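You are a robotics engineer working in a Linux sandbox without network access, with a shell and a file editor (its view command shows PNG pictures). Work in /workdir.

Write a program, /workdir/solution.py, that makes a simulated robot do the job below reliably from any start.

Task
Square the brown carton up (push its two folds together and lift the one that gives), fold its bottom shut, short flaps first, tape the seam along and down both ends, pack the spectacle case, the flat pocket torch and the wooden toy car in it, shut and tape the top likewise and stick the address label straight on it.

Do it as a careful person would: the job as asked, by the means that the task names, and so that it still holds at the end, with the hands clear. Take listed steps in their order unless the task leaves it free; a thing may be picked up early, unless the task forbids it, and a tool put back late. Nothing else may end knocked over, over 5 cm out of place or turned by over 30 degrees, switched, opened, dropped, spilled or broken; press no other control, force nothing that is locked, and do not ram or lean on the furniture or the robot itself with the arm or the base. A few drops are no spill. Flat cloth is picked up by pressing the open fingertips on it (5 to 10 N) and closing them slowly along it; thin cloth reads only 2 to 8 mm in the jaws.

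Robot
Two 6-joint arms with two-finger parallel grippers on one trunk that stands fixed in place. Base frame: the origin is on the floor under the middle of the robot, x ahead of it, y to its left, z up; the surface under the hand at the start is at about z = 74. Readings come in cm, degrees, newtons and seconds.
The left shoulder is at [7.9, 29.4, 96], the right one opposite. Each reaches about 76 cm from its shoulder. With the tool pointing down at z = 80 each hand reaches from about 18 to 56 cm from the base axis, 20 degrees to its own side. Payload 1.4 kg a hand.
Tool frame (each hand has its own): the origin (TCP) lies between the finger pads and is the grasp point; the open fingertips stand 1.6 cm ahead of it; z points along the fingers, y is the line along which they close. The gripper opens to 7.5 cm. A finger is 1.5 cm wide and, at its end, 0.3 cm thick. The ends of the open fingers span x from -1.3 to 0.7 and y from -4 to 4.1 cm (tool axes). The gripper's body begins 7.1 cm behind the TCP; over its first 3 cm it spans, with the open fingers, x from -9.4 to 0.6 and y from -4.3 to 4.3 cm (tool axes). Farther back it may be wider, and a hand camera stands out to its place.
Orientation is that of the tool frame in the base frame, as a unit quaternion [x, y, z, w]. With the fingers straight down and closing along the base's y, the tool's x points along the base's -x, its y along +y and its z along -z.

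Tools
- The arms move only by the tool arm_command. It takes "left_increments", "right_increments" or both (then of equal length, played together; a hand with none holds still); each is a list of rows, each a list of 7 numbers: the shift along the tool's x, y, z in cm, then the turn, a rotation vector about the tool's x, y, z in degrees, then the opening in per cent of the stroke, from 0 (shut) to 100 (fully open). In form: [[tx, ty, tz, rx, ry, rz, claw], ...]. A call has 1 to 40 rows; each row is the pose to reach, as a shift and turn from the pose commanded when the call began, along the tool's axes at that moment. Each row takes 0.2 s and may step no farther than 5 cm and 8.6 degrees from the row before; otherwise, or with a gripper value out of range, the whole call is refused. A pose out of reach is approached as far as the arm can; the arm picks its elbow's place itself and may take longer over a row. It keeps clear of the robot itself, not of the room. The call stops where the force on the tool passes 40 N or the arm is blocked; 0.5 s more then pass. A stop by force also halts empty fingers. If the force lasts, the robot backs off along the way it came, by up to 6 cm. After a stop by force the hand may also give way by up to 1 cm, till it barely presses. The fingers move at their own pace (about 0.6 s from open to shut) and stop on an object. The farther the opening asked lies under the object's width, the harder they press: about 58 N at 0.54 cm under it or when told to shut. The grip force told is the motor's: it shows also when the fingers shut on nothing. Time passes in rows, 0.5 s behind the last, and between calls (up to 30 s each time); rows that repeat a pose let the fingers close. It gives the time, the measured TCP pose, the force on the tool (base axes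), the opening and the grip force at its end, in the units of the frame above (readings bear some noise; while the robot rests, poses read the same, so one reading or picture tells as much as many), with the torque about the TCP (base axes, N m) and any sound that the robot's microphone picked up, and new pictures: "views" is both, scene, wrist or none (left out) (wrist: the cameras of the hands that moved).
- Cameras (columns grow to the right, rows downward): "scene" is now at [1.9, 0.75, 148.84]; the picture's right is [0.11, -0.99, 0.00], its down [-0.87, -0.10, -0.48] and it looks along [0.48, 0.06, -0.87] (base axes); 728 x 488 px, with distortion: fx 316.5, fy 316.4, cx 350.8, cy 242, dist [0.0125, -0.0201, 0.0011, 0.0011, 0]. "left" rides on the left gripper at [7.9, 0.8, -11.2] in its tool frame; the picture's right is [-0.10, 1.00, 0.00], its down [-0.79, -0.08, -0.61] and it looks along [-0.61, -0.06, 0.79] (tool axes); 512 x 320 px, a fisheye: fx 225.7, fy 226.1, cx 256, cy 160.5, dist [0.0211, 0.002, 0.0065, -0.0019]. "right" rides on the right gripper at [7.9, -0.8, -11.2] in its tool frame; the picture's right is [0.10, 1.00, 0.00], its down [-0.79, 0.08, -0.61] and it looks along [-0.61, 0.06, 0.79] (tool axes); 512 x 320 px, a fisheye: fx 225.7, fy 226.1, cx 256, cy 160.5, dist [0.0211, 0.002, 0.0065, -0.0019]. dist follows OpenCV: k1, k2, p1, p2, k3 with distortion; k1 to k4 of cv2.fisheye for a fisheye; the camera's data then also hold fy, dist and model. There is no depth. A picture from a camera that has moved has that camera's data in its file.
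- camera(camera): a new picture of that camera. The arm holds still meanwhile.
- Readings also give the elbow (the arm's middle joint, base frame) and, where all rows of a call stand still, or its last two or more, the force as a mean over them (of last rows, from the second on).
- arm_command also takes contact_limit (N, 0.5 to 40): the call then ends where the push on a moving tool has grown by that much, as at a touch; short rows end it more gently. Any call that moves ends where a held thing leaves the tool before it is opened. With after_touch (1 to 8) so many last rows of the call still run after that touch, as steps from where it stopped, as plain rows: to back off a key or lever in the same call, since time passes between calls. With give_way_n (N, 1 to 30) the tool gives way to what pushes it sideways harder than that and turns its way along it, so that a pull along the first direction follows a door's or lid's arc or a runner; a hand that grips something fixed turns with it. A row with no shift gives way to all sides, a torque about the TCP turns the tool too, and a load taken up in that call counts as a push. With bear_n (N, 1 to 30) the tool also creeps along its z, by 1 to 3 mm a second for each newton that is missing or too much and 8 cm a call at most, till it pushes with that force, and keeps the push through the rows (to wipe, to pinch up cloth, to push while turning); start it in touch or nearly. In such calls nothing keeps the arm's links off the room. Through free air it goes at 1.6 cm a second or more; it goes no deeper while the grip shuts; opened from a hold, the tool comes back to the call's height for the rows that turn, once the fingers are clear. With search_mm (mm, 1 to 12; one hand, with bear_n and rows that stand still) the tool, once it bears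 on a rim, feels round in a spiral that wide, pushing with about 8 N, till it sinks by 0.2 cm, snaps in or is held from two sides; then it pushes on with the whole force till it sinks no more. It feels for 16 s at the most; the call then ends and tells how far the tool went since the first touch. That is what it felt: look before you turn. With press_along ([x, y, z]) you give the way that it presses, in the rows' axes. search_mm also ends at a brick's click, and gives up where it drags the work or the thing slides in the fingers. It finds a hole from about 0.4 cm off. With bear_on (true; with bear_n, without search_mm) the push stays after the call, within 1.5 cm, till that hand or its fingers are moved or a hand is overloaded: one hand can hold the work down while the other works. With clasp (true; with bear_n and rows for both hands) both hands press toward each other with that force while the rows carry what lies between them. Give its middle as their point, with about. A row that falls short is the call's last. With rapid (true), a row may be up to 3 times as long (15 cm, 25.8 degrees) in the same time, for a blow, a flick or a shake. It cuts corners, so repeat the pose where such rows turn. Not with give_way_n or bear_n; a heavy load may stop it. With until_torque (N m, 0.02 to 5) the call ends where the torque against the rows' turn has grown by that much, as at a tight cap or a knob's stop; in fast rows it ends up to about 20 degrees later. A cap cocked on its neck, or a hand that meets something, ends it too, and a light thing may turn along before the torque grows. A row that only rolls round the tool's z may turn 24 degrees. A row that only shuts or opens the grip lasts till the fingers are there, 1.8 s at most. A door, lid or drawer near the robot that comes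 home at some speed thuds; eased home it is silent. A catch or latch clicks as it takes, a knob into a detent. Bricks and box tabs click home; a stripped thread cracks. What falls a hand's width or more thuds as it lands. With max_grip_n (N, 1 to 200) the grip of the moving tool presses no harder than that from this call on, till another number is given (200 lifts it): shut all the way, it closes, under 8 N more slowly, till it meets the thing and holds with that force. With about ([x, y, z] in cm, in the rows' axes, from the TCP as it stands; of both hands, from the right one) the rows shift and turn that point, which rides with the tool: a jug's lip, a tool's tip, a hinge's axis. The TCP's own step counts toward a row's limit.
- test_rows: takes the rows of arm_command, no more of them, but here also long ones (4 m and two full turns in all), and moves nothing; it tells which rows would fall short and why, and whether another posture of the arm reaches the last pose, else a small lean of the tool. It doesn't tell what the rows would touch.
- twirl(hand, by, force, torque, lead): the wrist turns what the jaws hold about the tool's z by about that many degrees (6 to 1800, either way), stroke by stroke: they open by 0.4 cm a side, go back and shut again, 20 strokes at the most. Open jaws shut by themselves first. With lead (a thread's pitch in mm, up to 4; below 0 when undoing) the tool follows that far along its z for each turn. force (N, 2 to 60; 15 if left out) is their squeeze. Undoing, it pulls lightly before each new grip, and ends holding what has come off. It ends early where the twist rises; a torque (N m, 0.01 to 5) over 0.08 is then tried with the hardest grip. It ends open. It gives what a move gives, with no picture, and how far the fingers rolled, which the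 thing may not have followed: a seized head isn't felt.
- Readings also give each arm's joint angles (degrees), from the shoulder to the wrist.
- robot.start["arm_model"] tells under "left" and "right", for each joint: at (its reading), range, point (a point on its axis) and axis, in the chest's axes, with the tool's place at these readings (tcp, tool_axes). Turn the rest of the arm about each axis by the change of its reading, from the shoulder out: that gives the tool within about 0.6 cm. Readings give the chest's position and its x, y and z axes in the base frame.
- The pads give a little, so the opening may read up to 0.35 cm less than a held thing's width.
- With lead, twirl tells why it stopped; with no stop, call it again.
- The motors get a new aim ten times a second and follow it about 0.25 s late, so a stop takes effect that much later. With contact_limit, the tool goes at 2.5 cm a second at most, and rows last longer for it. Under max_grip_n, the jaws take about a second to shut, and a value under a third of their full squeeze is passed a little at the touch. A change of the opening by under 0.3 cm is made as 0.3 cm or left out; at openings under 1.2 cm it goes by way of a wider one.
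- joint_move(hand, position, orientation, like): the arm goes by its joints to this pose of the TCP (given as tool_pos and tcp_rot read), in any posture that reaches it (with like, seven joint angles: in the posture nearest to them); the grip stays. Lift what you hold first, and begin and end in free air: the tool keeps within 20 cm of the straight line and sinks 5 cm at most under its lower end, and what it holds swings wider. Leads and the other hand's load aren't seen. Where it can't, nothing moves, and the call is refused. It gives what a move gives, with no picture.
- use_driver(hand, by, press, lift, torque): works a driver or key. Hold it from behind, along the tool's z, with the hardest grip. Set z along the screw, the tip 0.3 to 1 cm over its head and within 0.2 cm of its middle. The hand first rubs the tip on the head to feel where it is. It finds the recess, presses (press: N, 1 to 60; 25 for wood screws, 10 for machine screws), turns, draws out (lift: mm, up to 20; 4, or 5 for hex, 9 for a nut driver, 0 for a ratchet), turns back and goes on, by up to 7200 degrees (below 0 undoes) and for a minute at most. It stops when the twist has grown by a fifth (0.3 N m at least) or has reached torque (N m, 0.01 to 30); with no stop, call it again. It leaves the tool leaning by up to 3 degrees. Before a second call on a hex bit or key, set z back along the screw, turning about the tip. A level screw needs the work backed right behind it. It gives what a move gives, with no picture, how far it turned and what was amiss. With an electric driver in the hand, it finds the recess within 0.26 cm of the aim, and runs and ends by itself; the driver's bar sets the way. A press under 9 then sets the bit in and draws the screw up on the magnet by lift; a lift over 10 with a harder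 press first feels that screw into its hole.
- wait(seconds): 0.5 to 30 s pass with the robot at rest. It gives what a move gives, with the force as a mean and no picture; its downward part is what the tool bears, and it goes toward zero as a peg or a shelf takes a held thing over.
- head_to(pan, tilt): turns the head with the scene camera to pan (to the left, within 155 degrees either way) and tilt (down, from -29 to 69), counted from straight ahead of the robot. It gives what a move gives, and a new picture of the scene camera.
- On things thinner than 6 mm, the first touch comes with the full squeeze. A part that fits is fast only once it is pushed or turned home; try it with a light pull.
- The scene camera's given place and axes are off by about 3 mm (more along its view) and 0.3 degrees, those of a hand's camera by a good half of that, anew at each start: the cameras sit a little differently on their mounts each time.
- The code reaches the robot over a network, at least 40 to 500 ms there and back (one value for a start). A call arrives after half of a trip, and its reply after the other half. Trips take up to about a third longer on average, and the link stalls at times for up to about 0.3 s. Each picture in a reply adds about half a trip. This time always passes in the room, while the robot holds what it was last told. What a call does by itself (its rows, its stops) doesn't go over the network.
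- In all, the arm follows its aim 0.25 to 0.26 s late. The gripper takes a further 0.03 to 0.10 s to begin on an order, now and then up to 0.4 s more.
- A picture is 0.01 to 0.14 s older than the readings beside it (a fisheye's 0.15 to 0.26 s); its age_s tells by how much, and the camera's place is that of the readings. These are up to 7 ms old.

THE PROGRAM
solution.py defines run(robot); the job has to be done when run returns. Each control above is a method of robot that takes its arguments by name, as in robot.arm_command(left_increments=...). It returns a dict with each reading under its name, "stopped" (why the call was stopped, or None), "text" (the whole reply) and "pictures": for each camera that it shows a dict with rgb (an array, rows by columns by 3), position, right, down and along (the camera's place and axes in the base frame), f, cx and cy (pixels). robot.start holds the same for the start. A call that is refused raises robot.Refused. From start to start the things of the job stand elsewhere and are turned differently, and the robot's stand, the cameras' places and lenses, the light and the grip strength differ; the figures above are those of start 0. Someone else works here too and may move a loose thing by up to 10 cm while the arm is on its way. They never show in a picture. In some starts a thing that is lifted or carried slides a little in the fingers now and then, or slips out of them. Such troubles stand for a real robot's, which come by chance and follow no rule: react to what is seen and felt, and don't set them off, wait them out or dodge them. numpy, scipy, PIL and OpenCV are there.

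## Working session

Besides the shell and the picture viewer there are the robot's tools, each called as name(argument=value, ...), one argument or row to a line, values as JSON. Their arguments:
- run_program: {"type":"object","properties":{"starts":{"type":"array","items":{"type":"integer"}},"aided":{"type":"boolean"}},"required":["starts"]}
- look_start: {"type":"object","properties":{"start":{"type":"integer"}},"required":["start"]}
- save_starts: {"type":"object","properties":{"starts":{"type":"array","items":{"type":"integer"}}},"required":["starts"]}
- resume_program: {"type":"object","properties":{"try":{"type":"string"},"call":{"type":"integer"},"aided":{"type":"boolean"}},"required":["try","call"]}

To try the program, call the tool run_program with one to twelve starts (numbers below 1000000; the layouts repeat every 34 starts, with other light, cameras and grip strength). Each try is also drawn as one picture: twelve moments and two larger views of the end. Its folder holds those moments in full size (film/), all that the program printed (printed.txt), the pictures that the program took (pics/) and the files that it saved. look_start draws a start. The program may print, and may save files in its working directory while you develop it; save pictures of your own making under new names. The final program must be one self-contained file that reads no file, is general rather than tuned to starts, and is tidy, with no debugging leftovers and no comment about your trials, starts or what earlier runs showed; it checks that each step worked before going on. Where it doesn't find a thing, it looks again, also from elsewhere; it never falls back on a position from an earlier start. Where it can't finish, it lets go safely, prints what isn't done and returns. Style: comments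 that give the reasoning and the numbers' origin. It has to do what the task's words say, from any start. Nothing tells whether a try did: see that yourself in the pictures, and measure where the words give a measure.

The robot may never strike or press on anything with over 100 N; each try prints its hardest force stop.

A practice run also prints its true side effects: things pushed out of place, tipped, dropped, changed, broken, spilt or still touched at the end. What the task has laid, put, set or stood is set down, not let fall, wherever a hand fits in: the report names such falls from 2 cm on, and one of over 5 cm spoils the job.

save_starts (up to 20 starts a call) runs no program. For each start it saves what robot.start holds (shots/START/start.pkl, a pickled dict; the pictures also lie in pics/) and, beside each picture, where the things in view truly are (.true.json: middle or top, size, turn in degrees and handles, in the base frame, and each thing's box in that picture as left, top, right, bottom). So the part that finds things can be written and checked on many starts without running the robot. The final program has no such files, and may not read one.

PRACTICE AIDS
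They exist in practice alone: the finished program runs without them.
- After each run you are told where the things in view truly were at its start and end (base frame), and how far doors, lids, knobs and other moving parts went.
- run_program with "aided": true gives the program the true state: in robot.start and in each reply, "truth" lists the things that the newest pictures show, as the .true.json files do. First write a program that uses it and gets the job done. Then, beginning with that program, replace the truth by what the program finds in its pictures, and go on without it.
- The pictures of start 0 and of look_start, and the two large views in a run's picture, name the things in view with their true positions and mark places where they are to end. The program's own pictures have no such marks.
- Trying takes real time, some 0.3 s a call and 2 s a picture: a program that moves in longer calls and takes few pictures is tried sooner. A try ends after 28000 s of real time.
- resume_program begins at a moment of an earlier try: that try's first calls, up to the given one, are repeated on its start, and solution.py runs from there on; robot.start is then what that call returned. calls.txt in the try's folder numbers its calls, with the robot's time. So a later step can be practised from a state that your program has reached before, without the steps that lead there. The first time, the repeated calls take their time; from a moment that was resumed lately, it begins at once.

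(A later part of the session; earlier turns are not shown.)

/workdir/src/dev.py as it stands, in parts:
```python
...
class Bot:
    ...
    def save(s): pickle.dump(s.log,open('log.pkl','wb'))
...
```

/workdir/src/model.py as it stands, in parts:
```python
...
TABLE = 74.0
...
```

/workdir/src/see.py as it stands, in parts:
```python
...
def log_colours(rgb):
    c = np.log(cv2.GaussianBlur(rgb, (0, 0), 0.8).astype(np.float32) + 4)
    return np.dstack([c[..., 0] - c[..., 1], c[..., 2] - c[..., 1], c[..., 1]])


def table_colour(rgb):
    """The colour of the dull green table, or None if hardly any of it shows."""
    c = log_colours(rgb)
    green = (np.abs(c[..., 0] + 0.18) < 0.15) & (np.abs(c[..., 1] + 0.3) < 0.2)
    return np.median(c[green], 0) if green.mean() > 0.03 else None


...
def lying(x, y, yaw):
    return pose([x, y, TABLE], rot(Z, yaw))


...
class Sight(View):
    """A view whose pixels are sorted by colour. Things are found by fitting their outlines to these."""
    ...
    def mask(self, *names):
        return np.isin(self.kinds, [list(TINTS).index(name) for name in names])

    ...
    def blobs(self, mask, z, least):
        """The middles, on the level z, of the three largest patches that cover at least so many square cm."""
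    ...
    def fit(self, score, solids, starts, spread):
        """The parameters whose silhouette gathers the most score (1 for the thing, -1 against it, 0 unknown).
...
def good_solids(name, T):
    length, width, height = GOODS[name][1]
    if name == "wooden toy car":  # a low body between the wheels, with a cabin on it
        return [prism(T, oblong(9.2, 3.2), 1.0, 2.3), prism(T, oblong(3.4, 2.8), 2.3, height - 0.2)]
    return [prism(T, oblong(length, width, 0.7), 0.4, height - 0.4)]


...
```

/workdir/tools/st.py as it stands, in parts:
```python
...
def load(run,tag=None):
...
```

```bash
cd /workdir && cat src/steps5.py src/steps6.py src/dbg.py src/e40.py src/e45.py src/e43.py; cat build show
```

```text
# ---------------------------------------------------------------- turning over
# Between two finger ends the carton swings as on an axle. This point of the end walls is about level with its centre of
# mass and nearer, so that the carton comes to hang with its far wall down once it is lifted by 5.5 cm.
AXLE, LIFT = vec(0, -4.2, -1.6), 8.0


def laid_over(carton, shift):
    """The carton after that quarter turn and a shift, seen from its open end."""
    T = turned(carton.T, carton.seam, -90, apply(carton.T, AXLE)) @ pose(0 * Z, rot(X, 180))
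    return Carton(T, carton.shear, carton.lower, carton.upper).moved(shift).resting()


def squeezing(hand, T, force, carton):
    return loaded(hand, T, (-force * OUTWARD[hand] * carton.seam, apply(T, TIP)))


def clasp_plan(job, shift, skip=()):
    """The hands only shift, for the carton slides out between finger ends that turn. They keep out of its swing."""
    carton = job.carton
    swing = Block(carton.T @ pose(AXLE + 4 * Z), (LENGTH + 2 * CARD, 28, 36))

    def way(hand, pitch, inward, roll):
        out = OUTWARD[hand] * X
        R = frame(cos(inward) * (cos(pitch) * Y - sin(pitch) * Z) - sin(inward) * out, x=-out) @ rot(Z, roll)
        T, out = carton.T @ tip_at(AXLE + out * (LENGTH / 2 + 0.9), R), OUTWARD[hand] * carton.seam
        held = [T, shifted(T, LIFT * Z), shifted(T, shift + 0.8 * Z)]
        if all(solve(hand, squeezing(hand, H, 18, carton))[1] > 2 for H in held):
            return [shifted(T, 3 * out), *held, shifted(held[-1], 4 * out + 2 * Z)]

    work = [[swing]] * 3 + [laid_over(carton, shift).blocks()] * 2
    return job.choose_both(way, [range(0, 91, 15), (25, 30, 35, 45, 60, 75), (0, 90, -90, 180)], opening=0, enough=2.5, work=work,
                           cost=lambda pitch, inward, roll: 0.01 * (75 - inward), skip=["carton", *skip])


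def choose_lying_place(job):
    """How far to shift the carton so that it can be stood up again, were the loose things away. Reserves the room."""
    loose, best = ["tape gun", *GOODS], (-99, None, None)
    for along, across in sorted(itertools.product((0, -4, 4, 8), (0, 4, 8, 12)), key=lambda p: math.dist(p, (0, 4))):
        shift = along * job.carton.seam + across * job.carton.across
        cartons = carton_way(job, laid_over(job.carton, shift), loose)
        spheres = np.vstack([filled(c.blocks()) for c in cartons[:-1]])
        score = min(room(spheres, job.others("carton", *loose) + TRUNK) - 0.5, job.inside_edge([cartons[0].middle]) - 7)
        plans = []
        for plan in (lambda: stand_plan(job, cartons, loose), lambda: clasp_plan(job, shift, loose)):
            if score > best[0]:
                plans.append(plan())
                score = min(score, plans[-1].score)
        if score > best[0]:
            ways = [("left", plans[0].way), *plans[1].way.items()]
            best = (score, shift, np.vstack([spheres, *[b for hand, way in ways for b in job.shapes(hand, way, 0)]]))
        if score > 0.5:
            break
    if best[1] is None:
        raise Failed("found no place to turn the carton over")
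    job.reserve(best[2])
    return best[1]


def lay_over(job, shift, force):
    """Lifts the carton between the hands till it has swung round, and lays it on its far wall. Tells whether it did."""
    carton, plan = job.carton, feasible(clasp_plan(job, shift), "clasp the carton", -2)
    for hand in HANDS:
        job.opening[hand] = 0
        job.travel(hand, plan.way[hand][0])
    if not still_there(job):
        return False
    stages = [(1, 0), (1, force), (1, force), (2, force), (3, force), (3, 0)]
    job.glide(**{h: [squeezing(h, plan.way[h][i], push, carton) for i, push in stages] for h in HANDS}, step=0.7)
    job.glide(**{hand: plan.way[hand][-1:] for hand in HANDS}, step=1.5)
    # Lying, the carton shows the head no more of the tape than a tail.
    sight = job.look()
    tape = sight.mask("tape") & (sight.draw([prism(carton.T, oblong(32, 36), 0, HEIGHT / 2)]) > 0)
    strip = sight.draw([prism(carton.T, oblong(LENGTH, 4.8), HEIGHT / 2, HEIGHT / 2)])
    if TRACE: print("   tape", tape.sum(), strip.sum())
    if np.count_nonzero(tape) > 0.7 * np.count_nonzero(strip):
        see_again(job)
        return False
    job.put_carton(laid_over(carton, shift))
    return True


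def turn_over(job):
    """A quarter turn between the hands, and another one by a flap."""
    for force in (18, 18, 21, 24):
        shift = choose_lying_place(job)
        make_room(job)
        if lay_over(job, shift, force):
            break
        job.park(*HANDS)
    else:
        raise Failed("the carton did not swing over")
    job.reserve()
    see_again(job)
    job.park("right")
    stand_up(job)
    steer(job, "left")
    grip = inv(job.carton.hinge(1)) @ job.aim["left"]
    job.put_carton(job.carton.folded(1, 0))
    job.move("left", job.carton.hinge(1) @ grip, step=1.2, turn=4)
    off_flap(job, "left", 1)
    job.park("left")
    see_again(job)


# ---------------------------------------------------------------- packing
def in_carton(carton, along, across, height, tilt=0.0):
    """The hand pointing down into the carton with its camera toward the left end and its finger ends at that height over
    the bottom. It is 20.2 cm long, so it fits no other way. A tilt takes the finger ends toward the far wall."""
    p = carton.middle + along * carton.seam + across * carton.across + (height - HEIGHT / 2) * Z
    return tip_at(p, rot(carton.seam, tilt) @ frame(-Z, x=-carton.seam))


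def packing_way(carton, across, height, tilt, ease):
    """The hand goes in with room on the fingers' side. Then it shifts till they touch the flap there, which leaves all
    the spare 1.8 cm to the camera, whatever the errors. Over the carton it leans as far as the arm's reach asks."""
    rim = HEIGHT + FLAP
    return [in_carton(carton, -0.5, 0, rim + 3.5, ease), in_carton(carton, -0.5, 0, rim - 4, ease / 3),
            in_carton(carton, -0.5, 0, rim - 8.5), in_carton(carton, 2.0, 0, rim - 8.5), in_carton(carton, 1.6, 0, height + 6),
            in_carton(carton, 1.4, across, height + 4.5, tilt), in_carton(carton, 1.4, across, height + 1, tilt)]


# Where each thing goes: how far from the middle toward the far wall, on how high a bed, and the hand's tilt. The hand is
# too long to reach the carton's ends, so there are two lanes only and the torch lies on the case.
PACKING = {"spectacle case": (3.7, 0, 10), "wooden toy car": (-3.7, 0, -10), "flat pocket torch": (3.4, 3.4, 3)}


def shows_inside(job, name):
    sight = job.look("right")
    mouth = prism(job.carton.T, oblong(LENGTH - 2, WIDTH - 2), -3, 0)
    return np.count_nonzero(sight.mask(GOODS[name][0]) & (sight.draw([mouth]) > 0)) > 150


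def within_reach(job, name, place):
    """Whether the right hand can take a good there from straight above, as it has to for packing."""
    return any(plan.score > 0.3 for plan in good_grips(job, name, place, "right", upright=True))


@again_if_lost
def pack_good(job, name):
    def grip(place):
        return "right", feasible(max(good_grips(job, name, place, "right", upright=True), default=Plan(-99, None, None),
                                     key=lambda plan: plan.score), "reach the " + name).way

    for _ in range(3):
        if not within_reach(job, name, job.places[name]):
            move_good(job, name, partial(within_reach, job, name))
    job.park("left")
    take_good(job, name, grip)
    across, bed, tilt = PACKING[name]
    for _ in range(4):
        plan = feasible(job.choose("right", lambda ease: packing_way(job.carton, across, bed + 1.3, tilt, ease), [range(0, 31, 6)],
                                   cost=lambda ease: 0.04 * ease, enough=2.0, opening=job.width("right"), skip=["carton"]),
                        "reach into the carton")
        job.travel("right", plan.way[0], step=3, turn=6)
        if still_there(job):
            break
    job.settle({"right": plan.way[0]}, turn=True)
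    job.move("right", *[job.ahead("right", T) for T in plan.way[1:3]], step=1.5, turn=4)
    job.move("right", *[job.ahead("right", T) for T in plan.way[3:]], step=1.2, turn=4)
    job.feel(["right"], -Z, farthest=2.2)
    job.jaws("right", job.width("right") + (1.0 if name != "wooden toy car" else 1.4), max_grip_n=200)
    job.load["right"] = job.load["right"][:0]
    job.move("right", *plan.way[-2:-4:-1], in_carton(job.carton, 1.2, 0, 11), *plan.way[1::-1], step=1.5, turn=4)
    if not shows_inside(job, name):
        raise Failed("the %s does not show in the carton" % name)


def pack(job):
    """The car may go in at any time, so it goes first if it lies at hand or where the others have to be passed on."""
    case, car, torch = PACKING
    for name in (case, torch, car):
        for blocking in (car, torch):
            if (name not in job.places or within_reach(job, name, job.places[name])
                    or moving_plan(job, name, partial(within_reach, job, name)).score > -1):
                break
            if blocking == car and car in job.places:
                pack_good(job, car)
            elif blocking == torch != name:
                move_good(job, torch, lambda place: place[1, 3] > 22)
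        if name in job.places:
            pack_good(job, name)


# ---------------------------------------------------------------- the label
LABEL_HELD = vec(-3.7, 0, 0)  # the finger ends stop 0.4 cm short of the feeder
LABEL_ASIDE = 3.6  # from the seam, so that the label lies on one flap as on the leaflet


def label_grip(flip, slant, pitch=0):
    """The jaws over and under the end of the label that juts out."""
    return tip_at(LABEL_HELD, rot(Y, pitch) @ frame(heading(slant), y=flip * Z))


def label_place(carton):
    return carton.T @ pose([0, LABEL_ASIDE, HEIGHT / 2 + CARD])


def laying(place, flip, slant, pitch):
    """The hand comes down till the label, drooping head first, has slid out flat. The lower finger stays clear of the top."""
    return [shifted(place @ label_grip(flip, slant, pitch), up * Z) for up in (10, 4, 1.0)]


def label_plan(job):
    label, place = job.places["label"], label_place(job.carton)

    def way(flip, slant, taking, pitch):
        T = label @ label_grip(flip, slant, taking)
        return [shifted(T, -4 * label[:3, 0]), shifted(T, 0.2 * Z), shifted(T, 7 * Z + label[:3, 0]), *laying(place, flip, slant, pitch)]

    return job.choose("left", way, [(1, -1), (0, -15, 15, -30, 30), (0, 10, 20, 30), (20, 26, 32)], opening=[4, 4, 0, 0, 0, 0],
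                      cost=lambda flip, slant, taking, pitch: 0.03 * (abs(slant) + taking + pitch - 20), enough=2.0,
                      skip=["label", "carton"], work=[job.blocks["label"][:1]] * 3 + [job.carton.blocks()] * 3)


def see_label(job, place):
    """Where the label lies on the carton, from its white part between the head and the end that may still be held up."""
    sight = job.look()
    white = ~grown(~grown(sight.mask("grey") & (sight.light > 0.1), 2), 2)
    score = np.where(white, 1.0, np.where(sight.mask("card", "tape"), -1.0, 0.0))
    flat = sight.draw([prism(place @ pose(5 * X), oblong(14, 18), 0, 0)]) > 0

    def solids(x, y, yaw):
        return [prism(place @ pose([x, y, 0], rot(Z, yaw)) @ pose(-0.9 * X), oblong(LABEL[0] - 1.8, LABEL[1]), 0, 0)]

    (x, y, yaw), share, against = sight.fit(score * flat, solids, [(0, y, 0) for y in (-2, 0, 2)], (1.5, 1.5, 8))
    if TRACE or KEEP.get("label"): print("   label %.1f %.1f %.1f" % (x, y, yaw), round(share, 2), round(against, 2), true_label(job))
    return place @ pose([x, y, 0], rot(Z, yaw)) if share > 0.25 and against < 0.1 else None


@again_if_missed
def lay_label(job):
    """Peels the label off its feeder and lays it on the carton, where it slides freely till it is pressed."""
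    job.search("label")
    label, plan = job.places["label"], feasible(label_plan(job), "reach the label", -2.5)
    job.opening["left"] = 4
    job.travel("left", plan.way[0])
    if job.find("label", job.look()) and differ(job.places["label"], label, 1.2, 6):
        raise Missed("the label has moved")
    job.settle({"left": plan.way[0]}, turn=True)
    job.move("left", job.ahead("left", plan.way[1]), step=1)
    job.jaws("left", 0)
    job.move("left", plan.way[2], step=0.8)
    flip, slant, _, pitch = plan.choice
    job.load["left"] = Block(inv(label_grip(flip, slant)) @ pose([1, 0, -1.5]), (9, LABEL[1], 3)).balls()
    job.travel("left", plan.way[3], step=3, turn=6)
    job.load["left"] = job.load["left"][:0]
    place = aim = label_place(see_again(job))
    for _ in range(3):
        over, near, low = laying(aim, flip, slant, pitch)
        job.move("left", job.ahead("left", near), step=1.5, turn=4)
        job.move("left", job.ahead("left", low), step=0.7)
        seen = see_label(job, place)
        if seen is None:
            job.move("left", over)
            raise Missed("the label does not show on the carton")
        if not differ(seen, place, 1.0, 1.5):
            break
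        job.move("left", job.ahead("left", near), step=1)
        aim = place @ inv(seen) @ aim
    else:
        job.move("left", job.ahead("left", laying(aim, flip, slant, pitch)[2]), step=0.7, turn=3)
    return place


def stick_label(job):
    """The right hand presses the label's head on before the left one lets go, and then rubs all of it down."""
    place = lay_label(job)
    strokes = [apply(place, [x, y, 0]) for x, y in ((3.5, 0), (-4.8, 0), (-4.8, 2.5), (4.8, 2.5), (4.8, -2.5), (-4.8, -2.5), (0, 0), (5, 0))]

    def way(*slope):
        return [pointing(p, *slope) for p in [strokes[0] + 5 * Z, *strokes]]

    mates = [job.body("left")] * 2 + job.shapes("left", [PARKED["left"]]) * (len(strokes) - 1)
    plan = feasible(job.choose("right", way, [(80, 70, 60, 50), range(-60, 101, 20), (0, 90, -90, 180)], opening=0, skip=["carton"],
                               cost=lambda pitch, azimuth, roll: 0.02 * (80 - pitch), enough=2.5, mates=mates,
                               work=[job.carton.blocks()] * len(mates)), "press the label on")
    job.opening["right"] = 0
    job.travel("right", plan.way[0])
    job.move("right", job.ahead("right", shifted(plan.way[1], 1.5 * Z)), step=1)
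    job.feel(["right"], -Z, 4, 0.25)
    job.jaws("left", 1.2)
    job.move("left", *[shifted(job.aim["left"], -back * place[:3, 0] + up * Z) for back, up in ((4, 0.4), (7, 5))], step=1)
    job.park("left")
    job.move("right", *[shifted(job.aim["right"], p - strokes[0]) for p in strokes[1:]], step=1)
    job.move("right", shifted(job.aim["right"], 6 * Z))
    job.park("right")
    place = label_place(see_again(job))
    seen = see_label(job, place)
    if seen is None or differ(seen, place, 3, 5):
        raise Failed("the label is not straight on the carton")

import pickle, json, time, os, sys, itertools, traceback
np.set_printoptions(precision=1, suppress=True, linewidth=170)
VERBOSE=False; DRY=False; TRUTH={}; LOG=[]; KEEP={}; RESUME=None; JOB=[]
def snapshot(s): return pickle.dumps(({k:v for k,v in vars(s).items() if k not in('robot','now')},KEEP)) if False else pickle.dumps((plain({k:v for k,v in vars(s).items() if k not in('robot','now','random')}),plain(KEEP)))
def plain(v):
    if isinstance(v,Block): return ('#B',v.T,v.half*2)
    if isinstance(v,Carton): return ('#C',v.T,v.shear,v.upper,v.lower)
    if isinstance(v,dict): return {k:plain(x) for k,x in v.items()}
    if isinstance(v,list): return [plain(x) for x in v]
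    return v
def unplain(v):
    if isinstance(v,tuple) and v and isinstance(v[0],str) and v[0] in('#B','#C'): return (Block if v[0]=='#B' else Carton)(*v[1:])
    if isinstance(v,dict): return {k:unplain(x) for k,x in v.items()}
    if isinstance(v,list): return [unplain(x) for x in v]
    return v
_note=Arms.note
def note(s,r):
    if r.get('truth') and (r.get('pictures') or {}).get('scene') is not None:
        for k in [k for k,v in TRUTH.items() if 'now' in v]: del TRUTH[k]
    for t in r.get('truth') or []: TRUTH[t['name'].replace('brown carton ','')]=t
    LOG.append({k:v for k,v in r.items() if k!='pictures'})
    if 'heard:' in r.get('text',''):
        heard=r['text'].split('heard:')[1].split('\n')[0].strip()
        if heard.replace('rip','').strip(', ') not in('','nothing'): print('   heard',len(LOG)-1,heard[:60])
    return _note(s,r)
Arms.note=note
def mark(tag):
    s=JOB[0]; LOG[-1]['job']=snapshot(s); LOG[-1]['known']=dict(TRUTH); LOG[-1]['tag']=tag
    print(f"== {tag} #{len(LOG)-1} t{s.now['t']:.0f} cpu{time.process_time():.0f}")
_play=Arms.play
def play(s,paths,**k):
    for h,p in paths.items():
        m=min(solve(h,T)[1] for T in p)
        if m<-1: print('  !! margin',len(LOG),h,round(m,1),solve(h,min(p,key=lambda T:solve(h,T)[1]))[0].round(),[f.name for f in traceback.extract_stack() if f.name not in('play','glide','move','jaws','follow','travel','settle')][-1])
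    try: _play(s,paths,**k)
    finally:
        r=s.now; LOG[-1]['job']=snapshot(s)
        notes=[l for l in r['text'].split('\n') if l and not any(l.startswith(w) for w in('t:','left_','right_','chest','head pan','left joints allow','right joints allow','stops so far','heard'))]
        for h,p in paths.items():
            M=s.at(h); LOG[-1][h+'_cmd']=p[-1]
            if VERBOSE or r['stopped'] or notes: print(f"#{len(LOG)-1} t{r['t']:.0f} {h[0]}",M[:3,3].round(1),'e',(M[:3,3]-p[-1][:3,3]).round(1),round(gap(M,p[-1])[1]),'F',s.force(h).round(),'w',s.width(h),(r['stopped'] or '')[:90],' | '.join(notes)[:140])
Arms.play=play
_init=Job.__init__
def init(s,robot):
    _init(s,robot); JOB[:]=[s]
    if RESUME:
        import base64,zlib
        R=pickle.loads(zlib.decompress(base64.b64decode(RESUME))); TRUTH.update(R['truth'])
        j,k=pickle.loads(R['job']); vars(s).update(unplain(j)); KEEP.update(unplain(k))
    LOG[-1].update(job=snapshot(s),known=dict(TRUTH))
Job.__init__=init
WHY={}
def why(s,hand,way,opening=None,skip=(),work=None,mates=None,**k):
    out=[]; held=len(s.load[hand])
    for i,(T,w) in enumerate(zip(way,np.broadcast_to(opening,len(way)))):
        q,m=solve(hand,T); j=np.minimum(q-Q_LO,Q_HI-q); out.append((m/5,i,'q%d=%d'%(j.argmin(),q[j.argmin()]) if j.min()<=m+1e-6 else 'reach'))
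        b=s.shape(hand,q,w); rest=np.delete(b[held:],FINGER_ENDS,0); ids=np.delete(np.arange(len(b)-held),FINGER_ENDS)
        for n,ks in s.blocks.items():
            if n not in skip: out.append((room(b,ks),i,n))
        out.append((own_room(hand,b),i,'own')); out.append((2.5*((rest[:,2]-rest[:,3]).min()-TABLE),i,'table'))
        for n,blk in enumerate(work[i] if work else()):
            d=blk.distance(rest[:,:3])-rest[:,3]; out.append((2.5*d.min(),i,'work%d/ball%d'%(n,ids[d.argmin()])))
        if mates: out.append((apart(b,mates[i])-ARMS_APART,i,'mate'))
    return '%s %s@%d=%.1f'%(hand[0],*min(out)[:0:-1],min(out)[0])
_choose=Arms.choose
def choose(s,hand,make,choices,cost=None,enough=3.0,**k):
    p=_choose(s,hand,make,choices,cost,enough,**k)
    if p.way: WHY[id(p.way)]=(p.way,why(s,hand,p.way,**k))
    return p
Arms.choose=choose
_feasible=feasible
def feasible(plan,what,least=-1.0):
    ways=plan.way.values() if isinstance(plan.way,dict) else [plan.way]
    if isinstance(plan.way,np.ndarray): return (print('  plan',round(float(plan.score),1),what,'()',plan.choice[0],plan.way[:2,3]) if VERBOSE or DRY or plan.score<0 or KEEP.get('plans') else 0) or _feasible(plan,what,least)
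    if VERBOSE or DRY or plan.score<0 or KEEP.get('plans'): print('  plan',round(float(plan.score),1),what,tuple(plan.choice.values()) if isinstance(plan.choice,dict) else plan.choice,*[WHY.get(id(w),'--')[1] for w in ways])
    return _feasible(plan,what,least)
def state(tag=''):
    t=TRUTH; c=t.get('brown carton',{})
    g=lambda k:round(t[k]['now']) if k in t else '-'
    if c: print('   TRUTH',tag,c.get('centre'),c.get('yaw'),c.get('tilt'),'walls',*[g(k+' wall') for k in('left','back','right')],'bot',*[g(k+' bottom flap') for k in('left','right','front','back')],'top',*[g(k+' top flap') for k in('left','right','front','back')])
def see(job,tag=''):
    if not DRY: job.look(); state(tag)
_see=Job.see_carton
def see_carton(s,guess,*a,**k):
    K=_see(s,guess,*a,**k); c=TRUTH.get('brown carton')
    if K is None: print('   carton not seen')
    elif c:
        e=min([K.side(i)[0]+.17*K.side(i)[2]-c['centre'] for i in(1,3)],key=np.linalg.norm); w=[TRUTH[n]['now'] for n in('left wall','right wall') if n in TRUTH]
        print('   seen',K.middle,round(bearing(K.seam)),round(K.shear),'moved',(K.middle-guess.middle)[:2],'err',e,round(wrap(bearing(K.seam)-c['yaw'],180)),'true shear',w[:1],'tilt',c['tilt'])
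    return K
Job.see_carton=see_carton
def traced(f,n):
    def g(job,*a,**k):
        r=f(job,*a,**k)
        if KEEP.get('plans'): see(job)
        mark('moved '+a[0] if n.startswith('move_') else n+' '+a[0] if n=='pack_good' else n); return r
    return g
for _n in 'bend_right_flap iron_right_flap push_left_flap spread_near_flap hold_short_flaps finish_long_flap draw_tape move_good move_gun slide_carton square_up stand_up set_square shut_end tape_seam lay_over turn_over pack_good lay_label stick_label press_long_flaps'.split():
    if _n in globals(): globals()[_n]=traced(globals()[_n],_n)
TRACE=False
def true_roller(job,seam):
    if DRY or TRACE<2: return ''
    job.look(); g=TRUTH.get('blue tape gun'); G=job.at('right')@inv(TAPING_GRIP); d=vec(*g['centre'])-apply(G,[-14.15,5,0]); return vec(d@seam.way,d@cross(seam.way,Z),d[2])
def true_label(job):
    l,c=TRUTH.get('address label'),TRUTH.get('brown carton')
    return l and c and 'true yaw %.0f'%wrap(l['yaw']-c['yaw'],90)+' tilt %d z'%l['tilt']+str(l.get('foot_top_z'))
def dry_patch():
    def roller(s,job):
        p=(job.aim['right']@inv(TAPING_GRIP))[:3,3]-s.top; a,z=p@s.way,p[2]
        return (a,1.2) if z>1.3 or abs(a)<8 and z>0 else (END*np.sign(a),z)
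    Squeeze.slack=lambda s:-1.2; Seam.roller=roller; _d=draw_tape; Sight0=type('S',(),dict(mask=lambda s,*a:np.zeros((2,2),bool),draw=lambda s,*a:np.ones((2,2)))); _l=Job.look; Job.look=lambda s,*a,**k:(_l(s,*a,**k),Sight0())[1]
    globals().update(looks_shut=lambda job:True,see_label=lambda job,place:place); globals().update(shows_inside=lambda job,name:True,tape_shows=lambda job:True,draw_tape=lambda job:_d(job) or True)
def finish():
    pickle.dump(LOG,open('log.pkl','wb')); print(' '*2600)
def run(robot):
    job=Job(robot)
    try: main(job)
    except Exception as e:
        print('FAILED',repr(e),[f'{f.name}:{f.lineno}' for f in traceback.extract_tb(e.__traceback__)[2:] if f.name not in('g','repeated','feasible','play','glide','move')]); KEEP['failed']=repr(e)
    if not DRY: job.call('head_to',pan=150,tilt=-20); finish()
def probe(job,tag=''):
    see(job,tag)
    for h in HANDS: print('      ',h[0],'tip',job.tip(h),'lag',job.tip(h)-apply(job.aim[h],TIP),'F',job.force(h).round())

_follow=Squeeze.follow
def follow(s,stages,**k):
    if not KEEP.get('probe') or DRY or len(stages)<3 or stages[0][0]>stages[-1][0]: return _follow(s,stages,**k)
    for st in stages:
        _follow(s,[st],**k); j=s.job; j.look(); c=TRUTH['brown carton']; w=[TRUTH[n]['now'] for n in('left wall','right wall') if n in TRUTH]
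        print('     cmd',st[0],round(st[1]),'true',w[:1],'tilt',c['tilt'],'z',c['centre'][2],'slack %.1f'%s.slack(),*[(j.tip(h)[2]-s.unloaded(h)[2]).round(1) for h in HANDS],*[j.force(h)[1:].round() for h in HANDS])
Squeeze.follow=follow
def main(job):
    KEEP['label']=1
    job.search(*KINDS); job.bench=choose_bench(job); mark('survey')
    square_up(job); job.park('right'); stand_up(job); set_square(job); ready_gun(job)
    shut_end(job); tape_seam(job); turn_over(job)
    pack(job)
    shut_end(job); tape_seam(job); stick_label(job); return_gun(job); mark('done')
def main(job):
    KEEP['probe']=1; KEEP['plans']=1
    job.search(*KINDS); job.bench=choose_bench(job); mark('survey')
    square_up(job); job.park('right'); stand_up(job); set_square(job)
def main(job):
    job.search(*KINDS); job.bench=choose_bench(job); mark('survey')
    square_up(job); job.park('right'); stand_up(job); set_square(job); ready_gun(job)
#!/bin/bash
# ./build e9 [RUN CALL] -> dev solution (with the commanded state of that moment)
cd /workdir; (cat src/geo.py src/model.py src/arms.py src/see.py $(ls src/steps*.py 2>/dev/null) src/dbg.py src/$1.py; [ -n "$2" ] && python3 tools/resume.py $2 "$3") > solution.py; python3 -m py_compile solution.py
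#!/bin/bash
# ./show RUN(prefix) [width] [lines]
for d in /workdir/runs/$1*; do echo "## $(basename $d)"; grep -v '^ *$' $d/printed.txt | cut -c1-${2:-170} | tail -${3:-40}; done
```

```bash
cd /workdir && ./show 071 170 60; ls runs/071_start1/pics | head -60
```

```text
## 071_start0
== survey #3 t8 cpu1
  plan 1.8 lay the tape gun ready (32, -64, 10) r q5=105@0=2.5
  plan 1.5 move the tape gun (0, 20, -21, 1, 0, 0) r q3=40@2=9.4
  plan 1.5 move the tape gun (0, 20, -21, 1, 0, 0) r q3=40@2=9.4
   TRUTH  [37.0, -12.0, 74.2] -90.0 0 walls - - 2 bot - 0 - 0 top - - - -
== moved tape gun #18 t42 cpu15
  plan 0.3 reach the carton's folds ((20, 30, 0, 0), (28, 0, 0, 0)) l wooden toy car@1=1.1 r tape gun@1=3.5
  plan 0.5 reach the carton's folds ((28, 30, 0, 0), (28, 0, 0, 0)) l wooden toy car@1=1.0 r tape gun@1=4.8
     cmd 2 28 true [3.7] tilt 0 z 74.2 slack 1.3 0.5 0.3 [30. 10.] [-28.   0.]
     cmd 4 28 true [5.0] tilt 0 z 74.2 slack 1.3 0.5 0.2 [28.  7.] [-26.   0.]
     cmd 7 26 true [8.1] tilt 0 z 74.2 slack 1.2 0.5 0.2 [28.  8.] [-25.   0.]
     cmd 12 21 true [12.9] tilt 0 z 74.2 slack 0.9 0.3 0.1 [21. 10.] [-18.   2.]
     cmd 20 15 true [20.4] tilt 0 z 74.2 slack 0.6 0.2 -0.0 [17.  9.] [-14.   2.]
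     cmd 35 9 true [35.6] tilt 0 z 74.2 slack 0.4 -0.0 0.0 [13. 12.] [-8.  2.]
     cmd 50 6 true [51.1] tilt 0 z 74.2 slack 0.5 -0.0 0.2 [12. 12.] [-4.  2.]
     cmd 70 4 true [69.5] tilt 0 z 74.2 slack 0.1 -0.3 0.1 [5. 4.] [-4.  2.]
     cmd 90 4 true [90.8] tilt 1 z 74.3 slack 0.6 -0.4 0.4 [ 1. -1.] [-2.  3.]
#83 t143 l [36.6  1.4 76.1] e [-3.4  1.6 -0.3] 6 F [-1.  5.  7.] w 0.0 stopped in row 2 (left hand): the force on the tool passed its limit at 45 N (the readings stopped 
#83 t143 r [ 37.  -22.7  91.8] e [-0.5  0.4  0.3] 4 F [-2. -2. -0.] w 0.0 stopped in row 2 (left hand): the force on the tool passed its limit at 45 N (the readings stopp
  plan 1.7 move the wooden toy car () left [28. 12.]
   TRUTH  [36.8, -9.2, 74.2] -91.0 0 walls - 148 32 bot - 0 - 0 top - - - -
== moved wooden toy car #100 t190 cpu60
  plan 0.9 reach the carton's folds ((20, 20, 0, 3), (28, 0, 0, 3)) l label@8=1.8 r q3=62@4=5.2
  plan 0.9 reach the carton's folds ((20, 20, 0, 3), (28, 0, 0, 3)) l label@8=1.8 r q3=62@4=5.1
  plan 0.9 reach the carton's folds ((20, 20, 0, 3), (28, 0, 0, 3)) l label@8=1.8 r q3=62@4=5.1
  plan 0.9 reach the carton's folds ((20, 20, 0, 3), (28, 0, 0, 3)) l label@8=1.8 r q3=62@4=5.1
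  plan 0.9 reach the carton's folds ((20, 20, 0, 3), (28, 0, 0, 3)) l label@8=1.8 r q3=62@4=5.1
FAILED Failed('the carton did not open') ['square_up:1557']
## 071_start1
== survey #3 t8 cpu1
  plan 1.9 move the flat pocket torch () left [43. 18.]
   TRUTH  [49.8, -10.0, 74.2] -83.0 0 walls - - - bot - - - - top - - - -
== moved flat pocket torch #16 t32 cpu3
  plan 1.8 move the wooden toy car () left [31. 15.]
  plan 1.8 move the wooden toy car () left [31. 15.]
  plan 1.8 move the wooden toy car () left [31. 15.]
  plan 1.8 move the wooden toy car () left [31. 15.]
  plan 1.8 move the wooden toy car () left [31. 15.]
  plan 1.8 move the wooden toy car () left [31. 15.]
FAILED Failed('cannot get hold of the wooden toy car') ['square_up:1541', 'make_room:1299', 'move_good:1228', 'take_good:1185', 'take:1135']
## 071_start2
== survey #3 t7 cpu1
  plan 1.6 move the flat pocket torch () left [40.  9.]
   TRUTH  [54.0, -17.8, 74.2] -90.0 0 walls - - - bot - - - - top - - - -
== moved flat pocket torch #17 t53 cpu23
  plan 1.7 lay the tape gun ready (26, -68, 0) r q5=105@0=2.4
  plan 1.5 move the tape gun (0, 20, -21, 1, 0, 0) r carton@1=7.8
   TRUTH  [54.0, -17.8, 74.2] -90.0 0 walls - - - bot - - - - top - - - -
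== moved tape gun #30 t73 cpu24
  plan 0.9 slide the carton ((15, 50, 0, 10), (15, 0, 0, 10)) l label@1=2.3 r q3=70@0=3.4
   TRUTH  [49.3, -17.9, 74.2] -83.0 0 walls 2 178 - bot 0 0 0 0 top 0 - - 0
== slide_carton #54 t125 cpu46
  plan -0.6 reach the carton's folds ((20, 50, 0, 3), (28, 30, 0, 3)) l label@8=0.8 r reach@0=2.7
     cmd 2 24 true [3.6] tilt 0 z 74.2 slack 1.6 0.5 0.4 [26.  9.] [-23.   2.]
     cmd 4 24 true [4.5] tilt 0 z 74.2 slack 1.6 0.5 0.1 [23.  7.] [-22.   0.]
     cmd 7 23 true [7.2] tilt 0 z 74.2 slack 1.5 0.6 0.0 [22.  6.] [-21.   0.]
     cmd 12 18 true [12.5] tilt 0 z 74.2 slack 1.2 0.4 0.1 [17.  6.] [-16.   0.]
     cmd 20 13 true [20.8] tilt 0 z 74.2 slack 1.0 0.3 0.2 [12.  6.] [-11.   2.]
     cmd 35 8 true [35.6] tilt 0 z 74.2 slack 0.6 0.2 0.1 [10.  7.] [-9.  2.]
     cmd 50 6 true [51.6] tilt 0 z 74.2 slack 0.5 0.1 0.2 [12. 12.] [-6.  2.]
     cmd 70 4 true [73.5] tilt 1 z 74.3 slack 0.7 -0.1 0.3 [ 6. 10.] [-4.  2.]
     cmd 90 4 true [92.8] tilt 1 z 74.4 slack 0.6 -0.2 0.3 [3. 4.] [-3.  1.]
#97 t196 l [44.9 -7.7 77.3] e [0.3 1.9 0.4] 6 F [ 2. -2. -2.] w 0.0 stopped in row 2 (left hand): the force on the tool passed its limit at 40 N (the readings stopped in 
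#97 t196 r [ 46.6 -30.   91.9] e [ 0.6  0.9 -0.1] 3 F [-2. -0.  0.] w 0.0 stopped in row 2 (left hand): the force on the tool passed its limit at 40 N (the readings stopp
  plan -0.6 reach the carton's folds ((20, 50, 0, 3), (28, 30, 0, 3)) l label@8=0.8 r reach@0=2.6
  plan 0.2 reach the carton's folds ((20, 50, 0, 3), (20, 30, 0, 3)) l label@8=1.6 r tape gun@1=2.4
  plan 1.9 lay the tape gun ready (26, -72, 0) r q5=104@0=2.7
  plan 1.5 move the tape gun (0, 20, -21, 1, 0, 0) r reach@2=8.0
   TRUTH  [45.7, -21.1, 74.2] -89.0 0 walls - - - bot - 0 - 0 top - - - -
== moved tape gun #166 t365 cpu134
  plan -0.2 reach the carton's folds ((20, 40, 0, 0), (28, 40, 0, 0)) l label@6=0.7 r own@9=2.5
  plan 0.0 reach the carton's folds ((20, 30, 0, 0), (20, 30, 0, 0)) l label@8=0.8 r tape gun@1=3.0
  plan 1.9 lay the tape gun ready (26, -76, 0) r q5=103@0=3.0
  plan 1.5 move the tape gun (0, 20, -21, 1, 0, 0) r reach@2=4.2
   TRUTH  [45.3, -24.5, 74.2] -92.0 0 walls - 147 33 bot - 0 - 0 top - - - -
== moved tape gun #229 t509 cpu186
  plan 0.1 reach the carton's folds ((28, 30, 0, 0), (28, 40, 0, 0)) l label@8=0.6 r reach@0=2.3
  plan 0.1 reach the carton's folds ((28, 30, 0, 0), (20, 40, 0, 0)) l label@8=0.6 r tape gun@1=2.4
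FAILED Failed('the carton did not open') ['square_up:1557']
## 071_start8
== survey #3 t8 cpu1
  plan 0.0 move the flat pocket torch () right [40.  6.]
#10 t25 r [41.7  5.8 81.4] e [ 1.7 -0.2  0.1] 1 F [-0. -0.  0.] w 0.0 stopped in row 6 (right hand): the held thing left the tool; the commanded pose is now the stopped i
  plan 1.2 move the flat pocket torch () left [40.  6.]
   TRUTH  [52.0, -17.0, 74.2] -90.0 0 walls - - - bot - - - - top - - - -
== moved flat pocket torch #27 t61 cpu2
  plan 1.3 reach the carton's folds ((28, 10, 0, 0), (20, 20, 0, 0)) l reach@2=2.4 r tape gun@1=1.9
     cmd 2 24 true [3.2] tilt 0 z 74.2 slack 1.5 0.4 0.3 [24.  3.] [-21.   2.]
     cmd 4 24 true [4.0] tilt 0 z 74.2 slack 1.5 0.4 -0.1 [23.  2.] [-21.  -0.]
     cmd 7 23 true [7.1] tilt 0 z 74.2 slack 1.4 0.4 0.0 [19.  6.] [-20.   0.]
     cmd 12 18 true [11.5] tilt 0 z 74.2 slack 1.1 0.3 -0.1 [15.  6.] [-16.   1.]
     cmd 20 13 true [19.7] tilt 0 z 74.2 slack 0.8 0.2 -0.0 [14.  7.] [-13.   1.]
     cmd 35 8 true [35.0] tilt 0 z 74.2 slack 0.5 0.1 0.1 [12.  6.] [-7.  1.]
     cmd 50 6 true [49.8] tilt 0 z 74.2 slack 0.3 0.0 0.0 [9. 8.] [-6.  3.]
     cmd 70 4 true [69.7] tilt 0 z 74.3 slack 0.3 -0.1 0.1 [4. 5.] [-4.  4.]
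     cmd 90 4 true [90.3] tilt 1 z 74.3 slack 0.5 -0.3 0.3 [4. 5.] [-2.  3.]
   seen [ 51.9 -20.6  80.1] -91 46 moved [-0.1  1.3] err [ 0.1  0.4 -0. ] 0 true shear [46.3] tilt 0
   TRUTH  [52.0, -15.5, 74.2] -91.0 0 walls 46 134 - bot 0 0 0 0 top 0 - 0 0
== square_up #72 t129 cpu4
  plan 1.2 stand the carton up (25, 5, -60, -1) l reach@8=2.5
   seen [ 51.9 -20.7  80.1] -91 46 moved [-0.1 -0.1] err [ 0.   0.4 -0. ] 0 true shear [45.1] tilt 0
   TRUTH  [41.3, -12.4, 86.7] -59.0 79 walls 38 142 38 bot 0 0 0 -5 top -4 0 - 0
== stand_up #79 t151 cpu4
   carton not seen
   carton not seen
FAILED Failed('lost sight of the carton') ['set_square:1700', 'see_again:1562']
000_left.json
000_left.png
000_right.json
000_right.png
000_scene.json
000_scene.png
004_scene.json
004_scene.png
007_left.json
007_left.png
021_scene.json
021_scene.png
024_left.json
024_left.png
027_scene.json
027_scene.png
030_left.json
030_left.png
033_scene.json
033_scene.png
036_left.json
036_left.png
039_scene.json
039_scene.png
042_left.json
042_left.png
045_scene.json
045_scene.png
048_left.json
048_left.png
051_scene.json
051_scene.png
054_left.json
054_left.png
057_scene.json
057_scene.png
058_scene.json
058_scene.png
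```

View /workdir/runs/071_start1/pics/024_left.png

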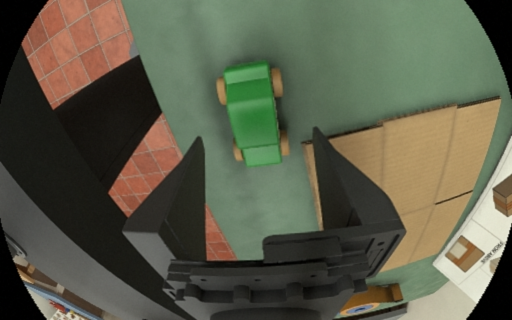

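```bash
cd /workdir && cat tools/st.py; cat > /tmp/f1.py <<'E'
exec(open('/workdir/tools/st.py').read())
import json
from PIL import Image
job=load('071_start1',22)
d='/workdir/runs/071_start1/pics/024_left'
pic=json.load(open(d+'.json')); pic['rgb']=np.array(Image.open(d+'.png').convert('RGB'))
print({k:v for k,v in pic.items() if k!='rgb'})
col=table_colour(pic['rgb']); print(col, job.colours)
c=log_colours(pic['rgb'])
print('car',c[100,250]-col,c[150,260]-col,c[75,245]-col,'table',c[60,350]-col,c[200,260]-col)
print(job.places.keys())
E
./py /tmp/f1.py
```

```text
# exec(open('tools/st.py').read()); job=load('063','lay_gun_down')
import pickle,glob
exec(open('/workdir/solution.py').read().split("RESUME='")[0].split("RESUME=b")[0])
def load(run,tag=None):
    d=glob.glob(f'/workdir/runs/{run}*')[0]; L=pickle.load(open(d+'/log.pkl','rb'))
    if tag is None: i=len(L)-1
    elif isinstance(tag,int): i=tag
    else: i=[j for j,l in enumerate(L) if l.get('tag')==tag][-1]
    snap=[l['job'] for l in L[:i+1] if 'job' in l][-1]
    class R: start=[l for l in L[:i+1] if 'left_tool_pos' in l][-1]
    job=Job(R); j,k=pickle.loads(snap); vars(job).update(unplain(j)); return job
{'position': [33.63, 11.57, 92.6], 'right': [0.9836, -0.1805, -0.0036], 'down': [-0.1406, -0.7787, 0.6115], 'along': [-0.1133, -0.601, -0.7912], 'f': 225.7, 'cx': 256.0, 'cy': 160.5, 'fy': 226.1, 'dist': [0.0211, 0.002, 0.0065, -0.0019], 'model': 'fisheye', 'age_s': 0.211}
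[-0.2 -0.2  4.9] {'scene': array([-0.2, -0.2,  4.8], dtype=float32), 'left': array([-0.2, -0.2,  4.9], dtype=float32)}
car [-0.5 -0.4  0.1] [-0.2 -0.2  0.2] [-0.3 -0.2  0.2] table [-0. -0. -0.] [0.  0.  0.1]
dict_keys(['carton', 'tape gun', 'spectacle case', 'wooden toy car', 'leaflet', 'label', 'flat pocket torch'])
```

```bash
cd /workdir && cat >> /tmp/f1.py <<'E'
np.set_printoptions(precision=2)
s=Sight(pic,col,job.aim['left'][:3,3])
pal=np.array([[90,130,90],[200,160,110],[255,200,0],[255,0,0],[0,0,255],[0,255,0],[150,150,150],[120,40,20]],np.uint8)
Image.fromarray(np.vstack([pic['rgb'],pal[s.kinds]])).save('/tmp/k.png')
for p in [(100,250),(150,260),(75,245),(120,250),(90,240)]: print(c[p]-col)
name='wooden toy car'
own=s.mask('lime'); print(own.sum(), s.blobs(own,TABLE+2,12))
for p in s.blobs(own,TABLE+2,1):
    print(s.fit(own*1.0-s.mask('table'),lambda x,y,yaw:good_solids(name,lying(x,y,yaw)),[(p[0],p[1],y) for y in range(0,180,15)],(2,2,12)))
E
./py /tmp/f1.py | tail -8
```

```text
dict_keys(['carton', 'tape gun', 'spectacle case', 'wooden toy car', 'leaflet', 'label', 'flat pocket torch'])
[-0.45 -0.38  0.08]
[-0.2  -0.15  0.17]
[-0.3  -0.25  0.19]
[-0.72 -0.59 -0.05]
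[-0.76 -0.62 -0.02]
3884 [array([31.92,  4.17, 76.  ])]
(array([31.96,  3.12, 88.91]), np.float64(0.8213730415022127), np.float64(0.13120440138739387))
```

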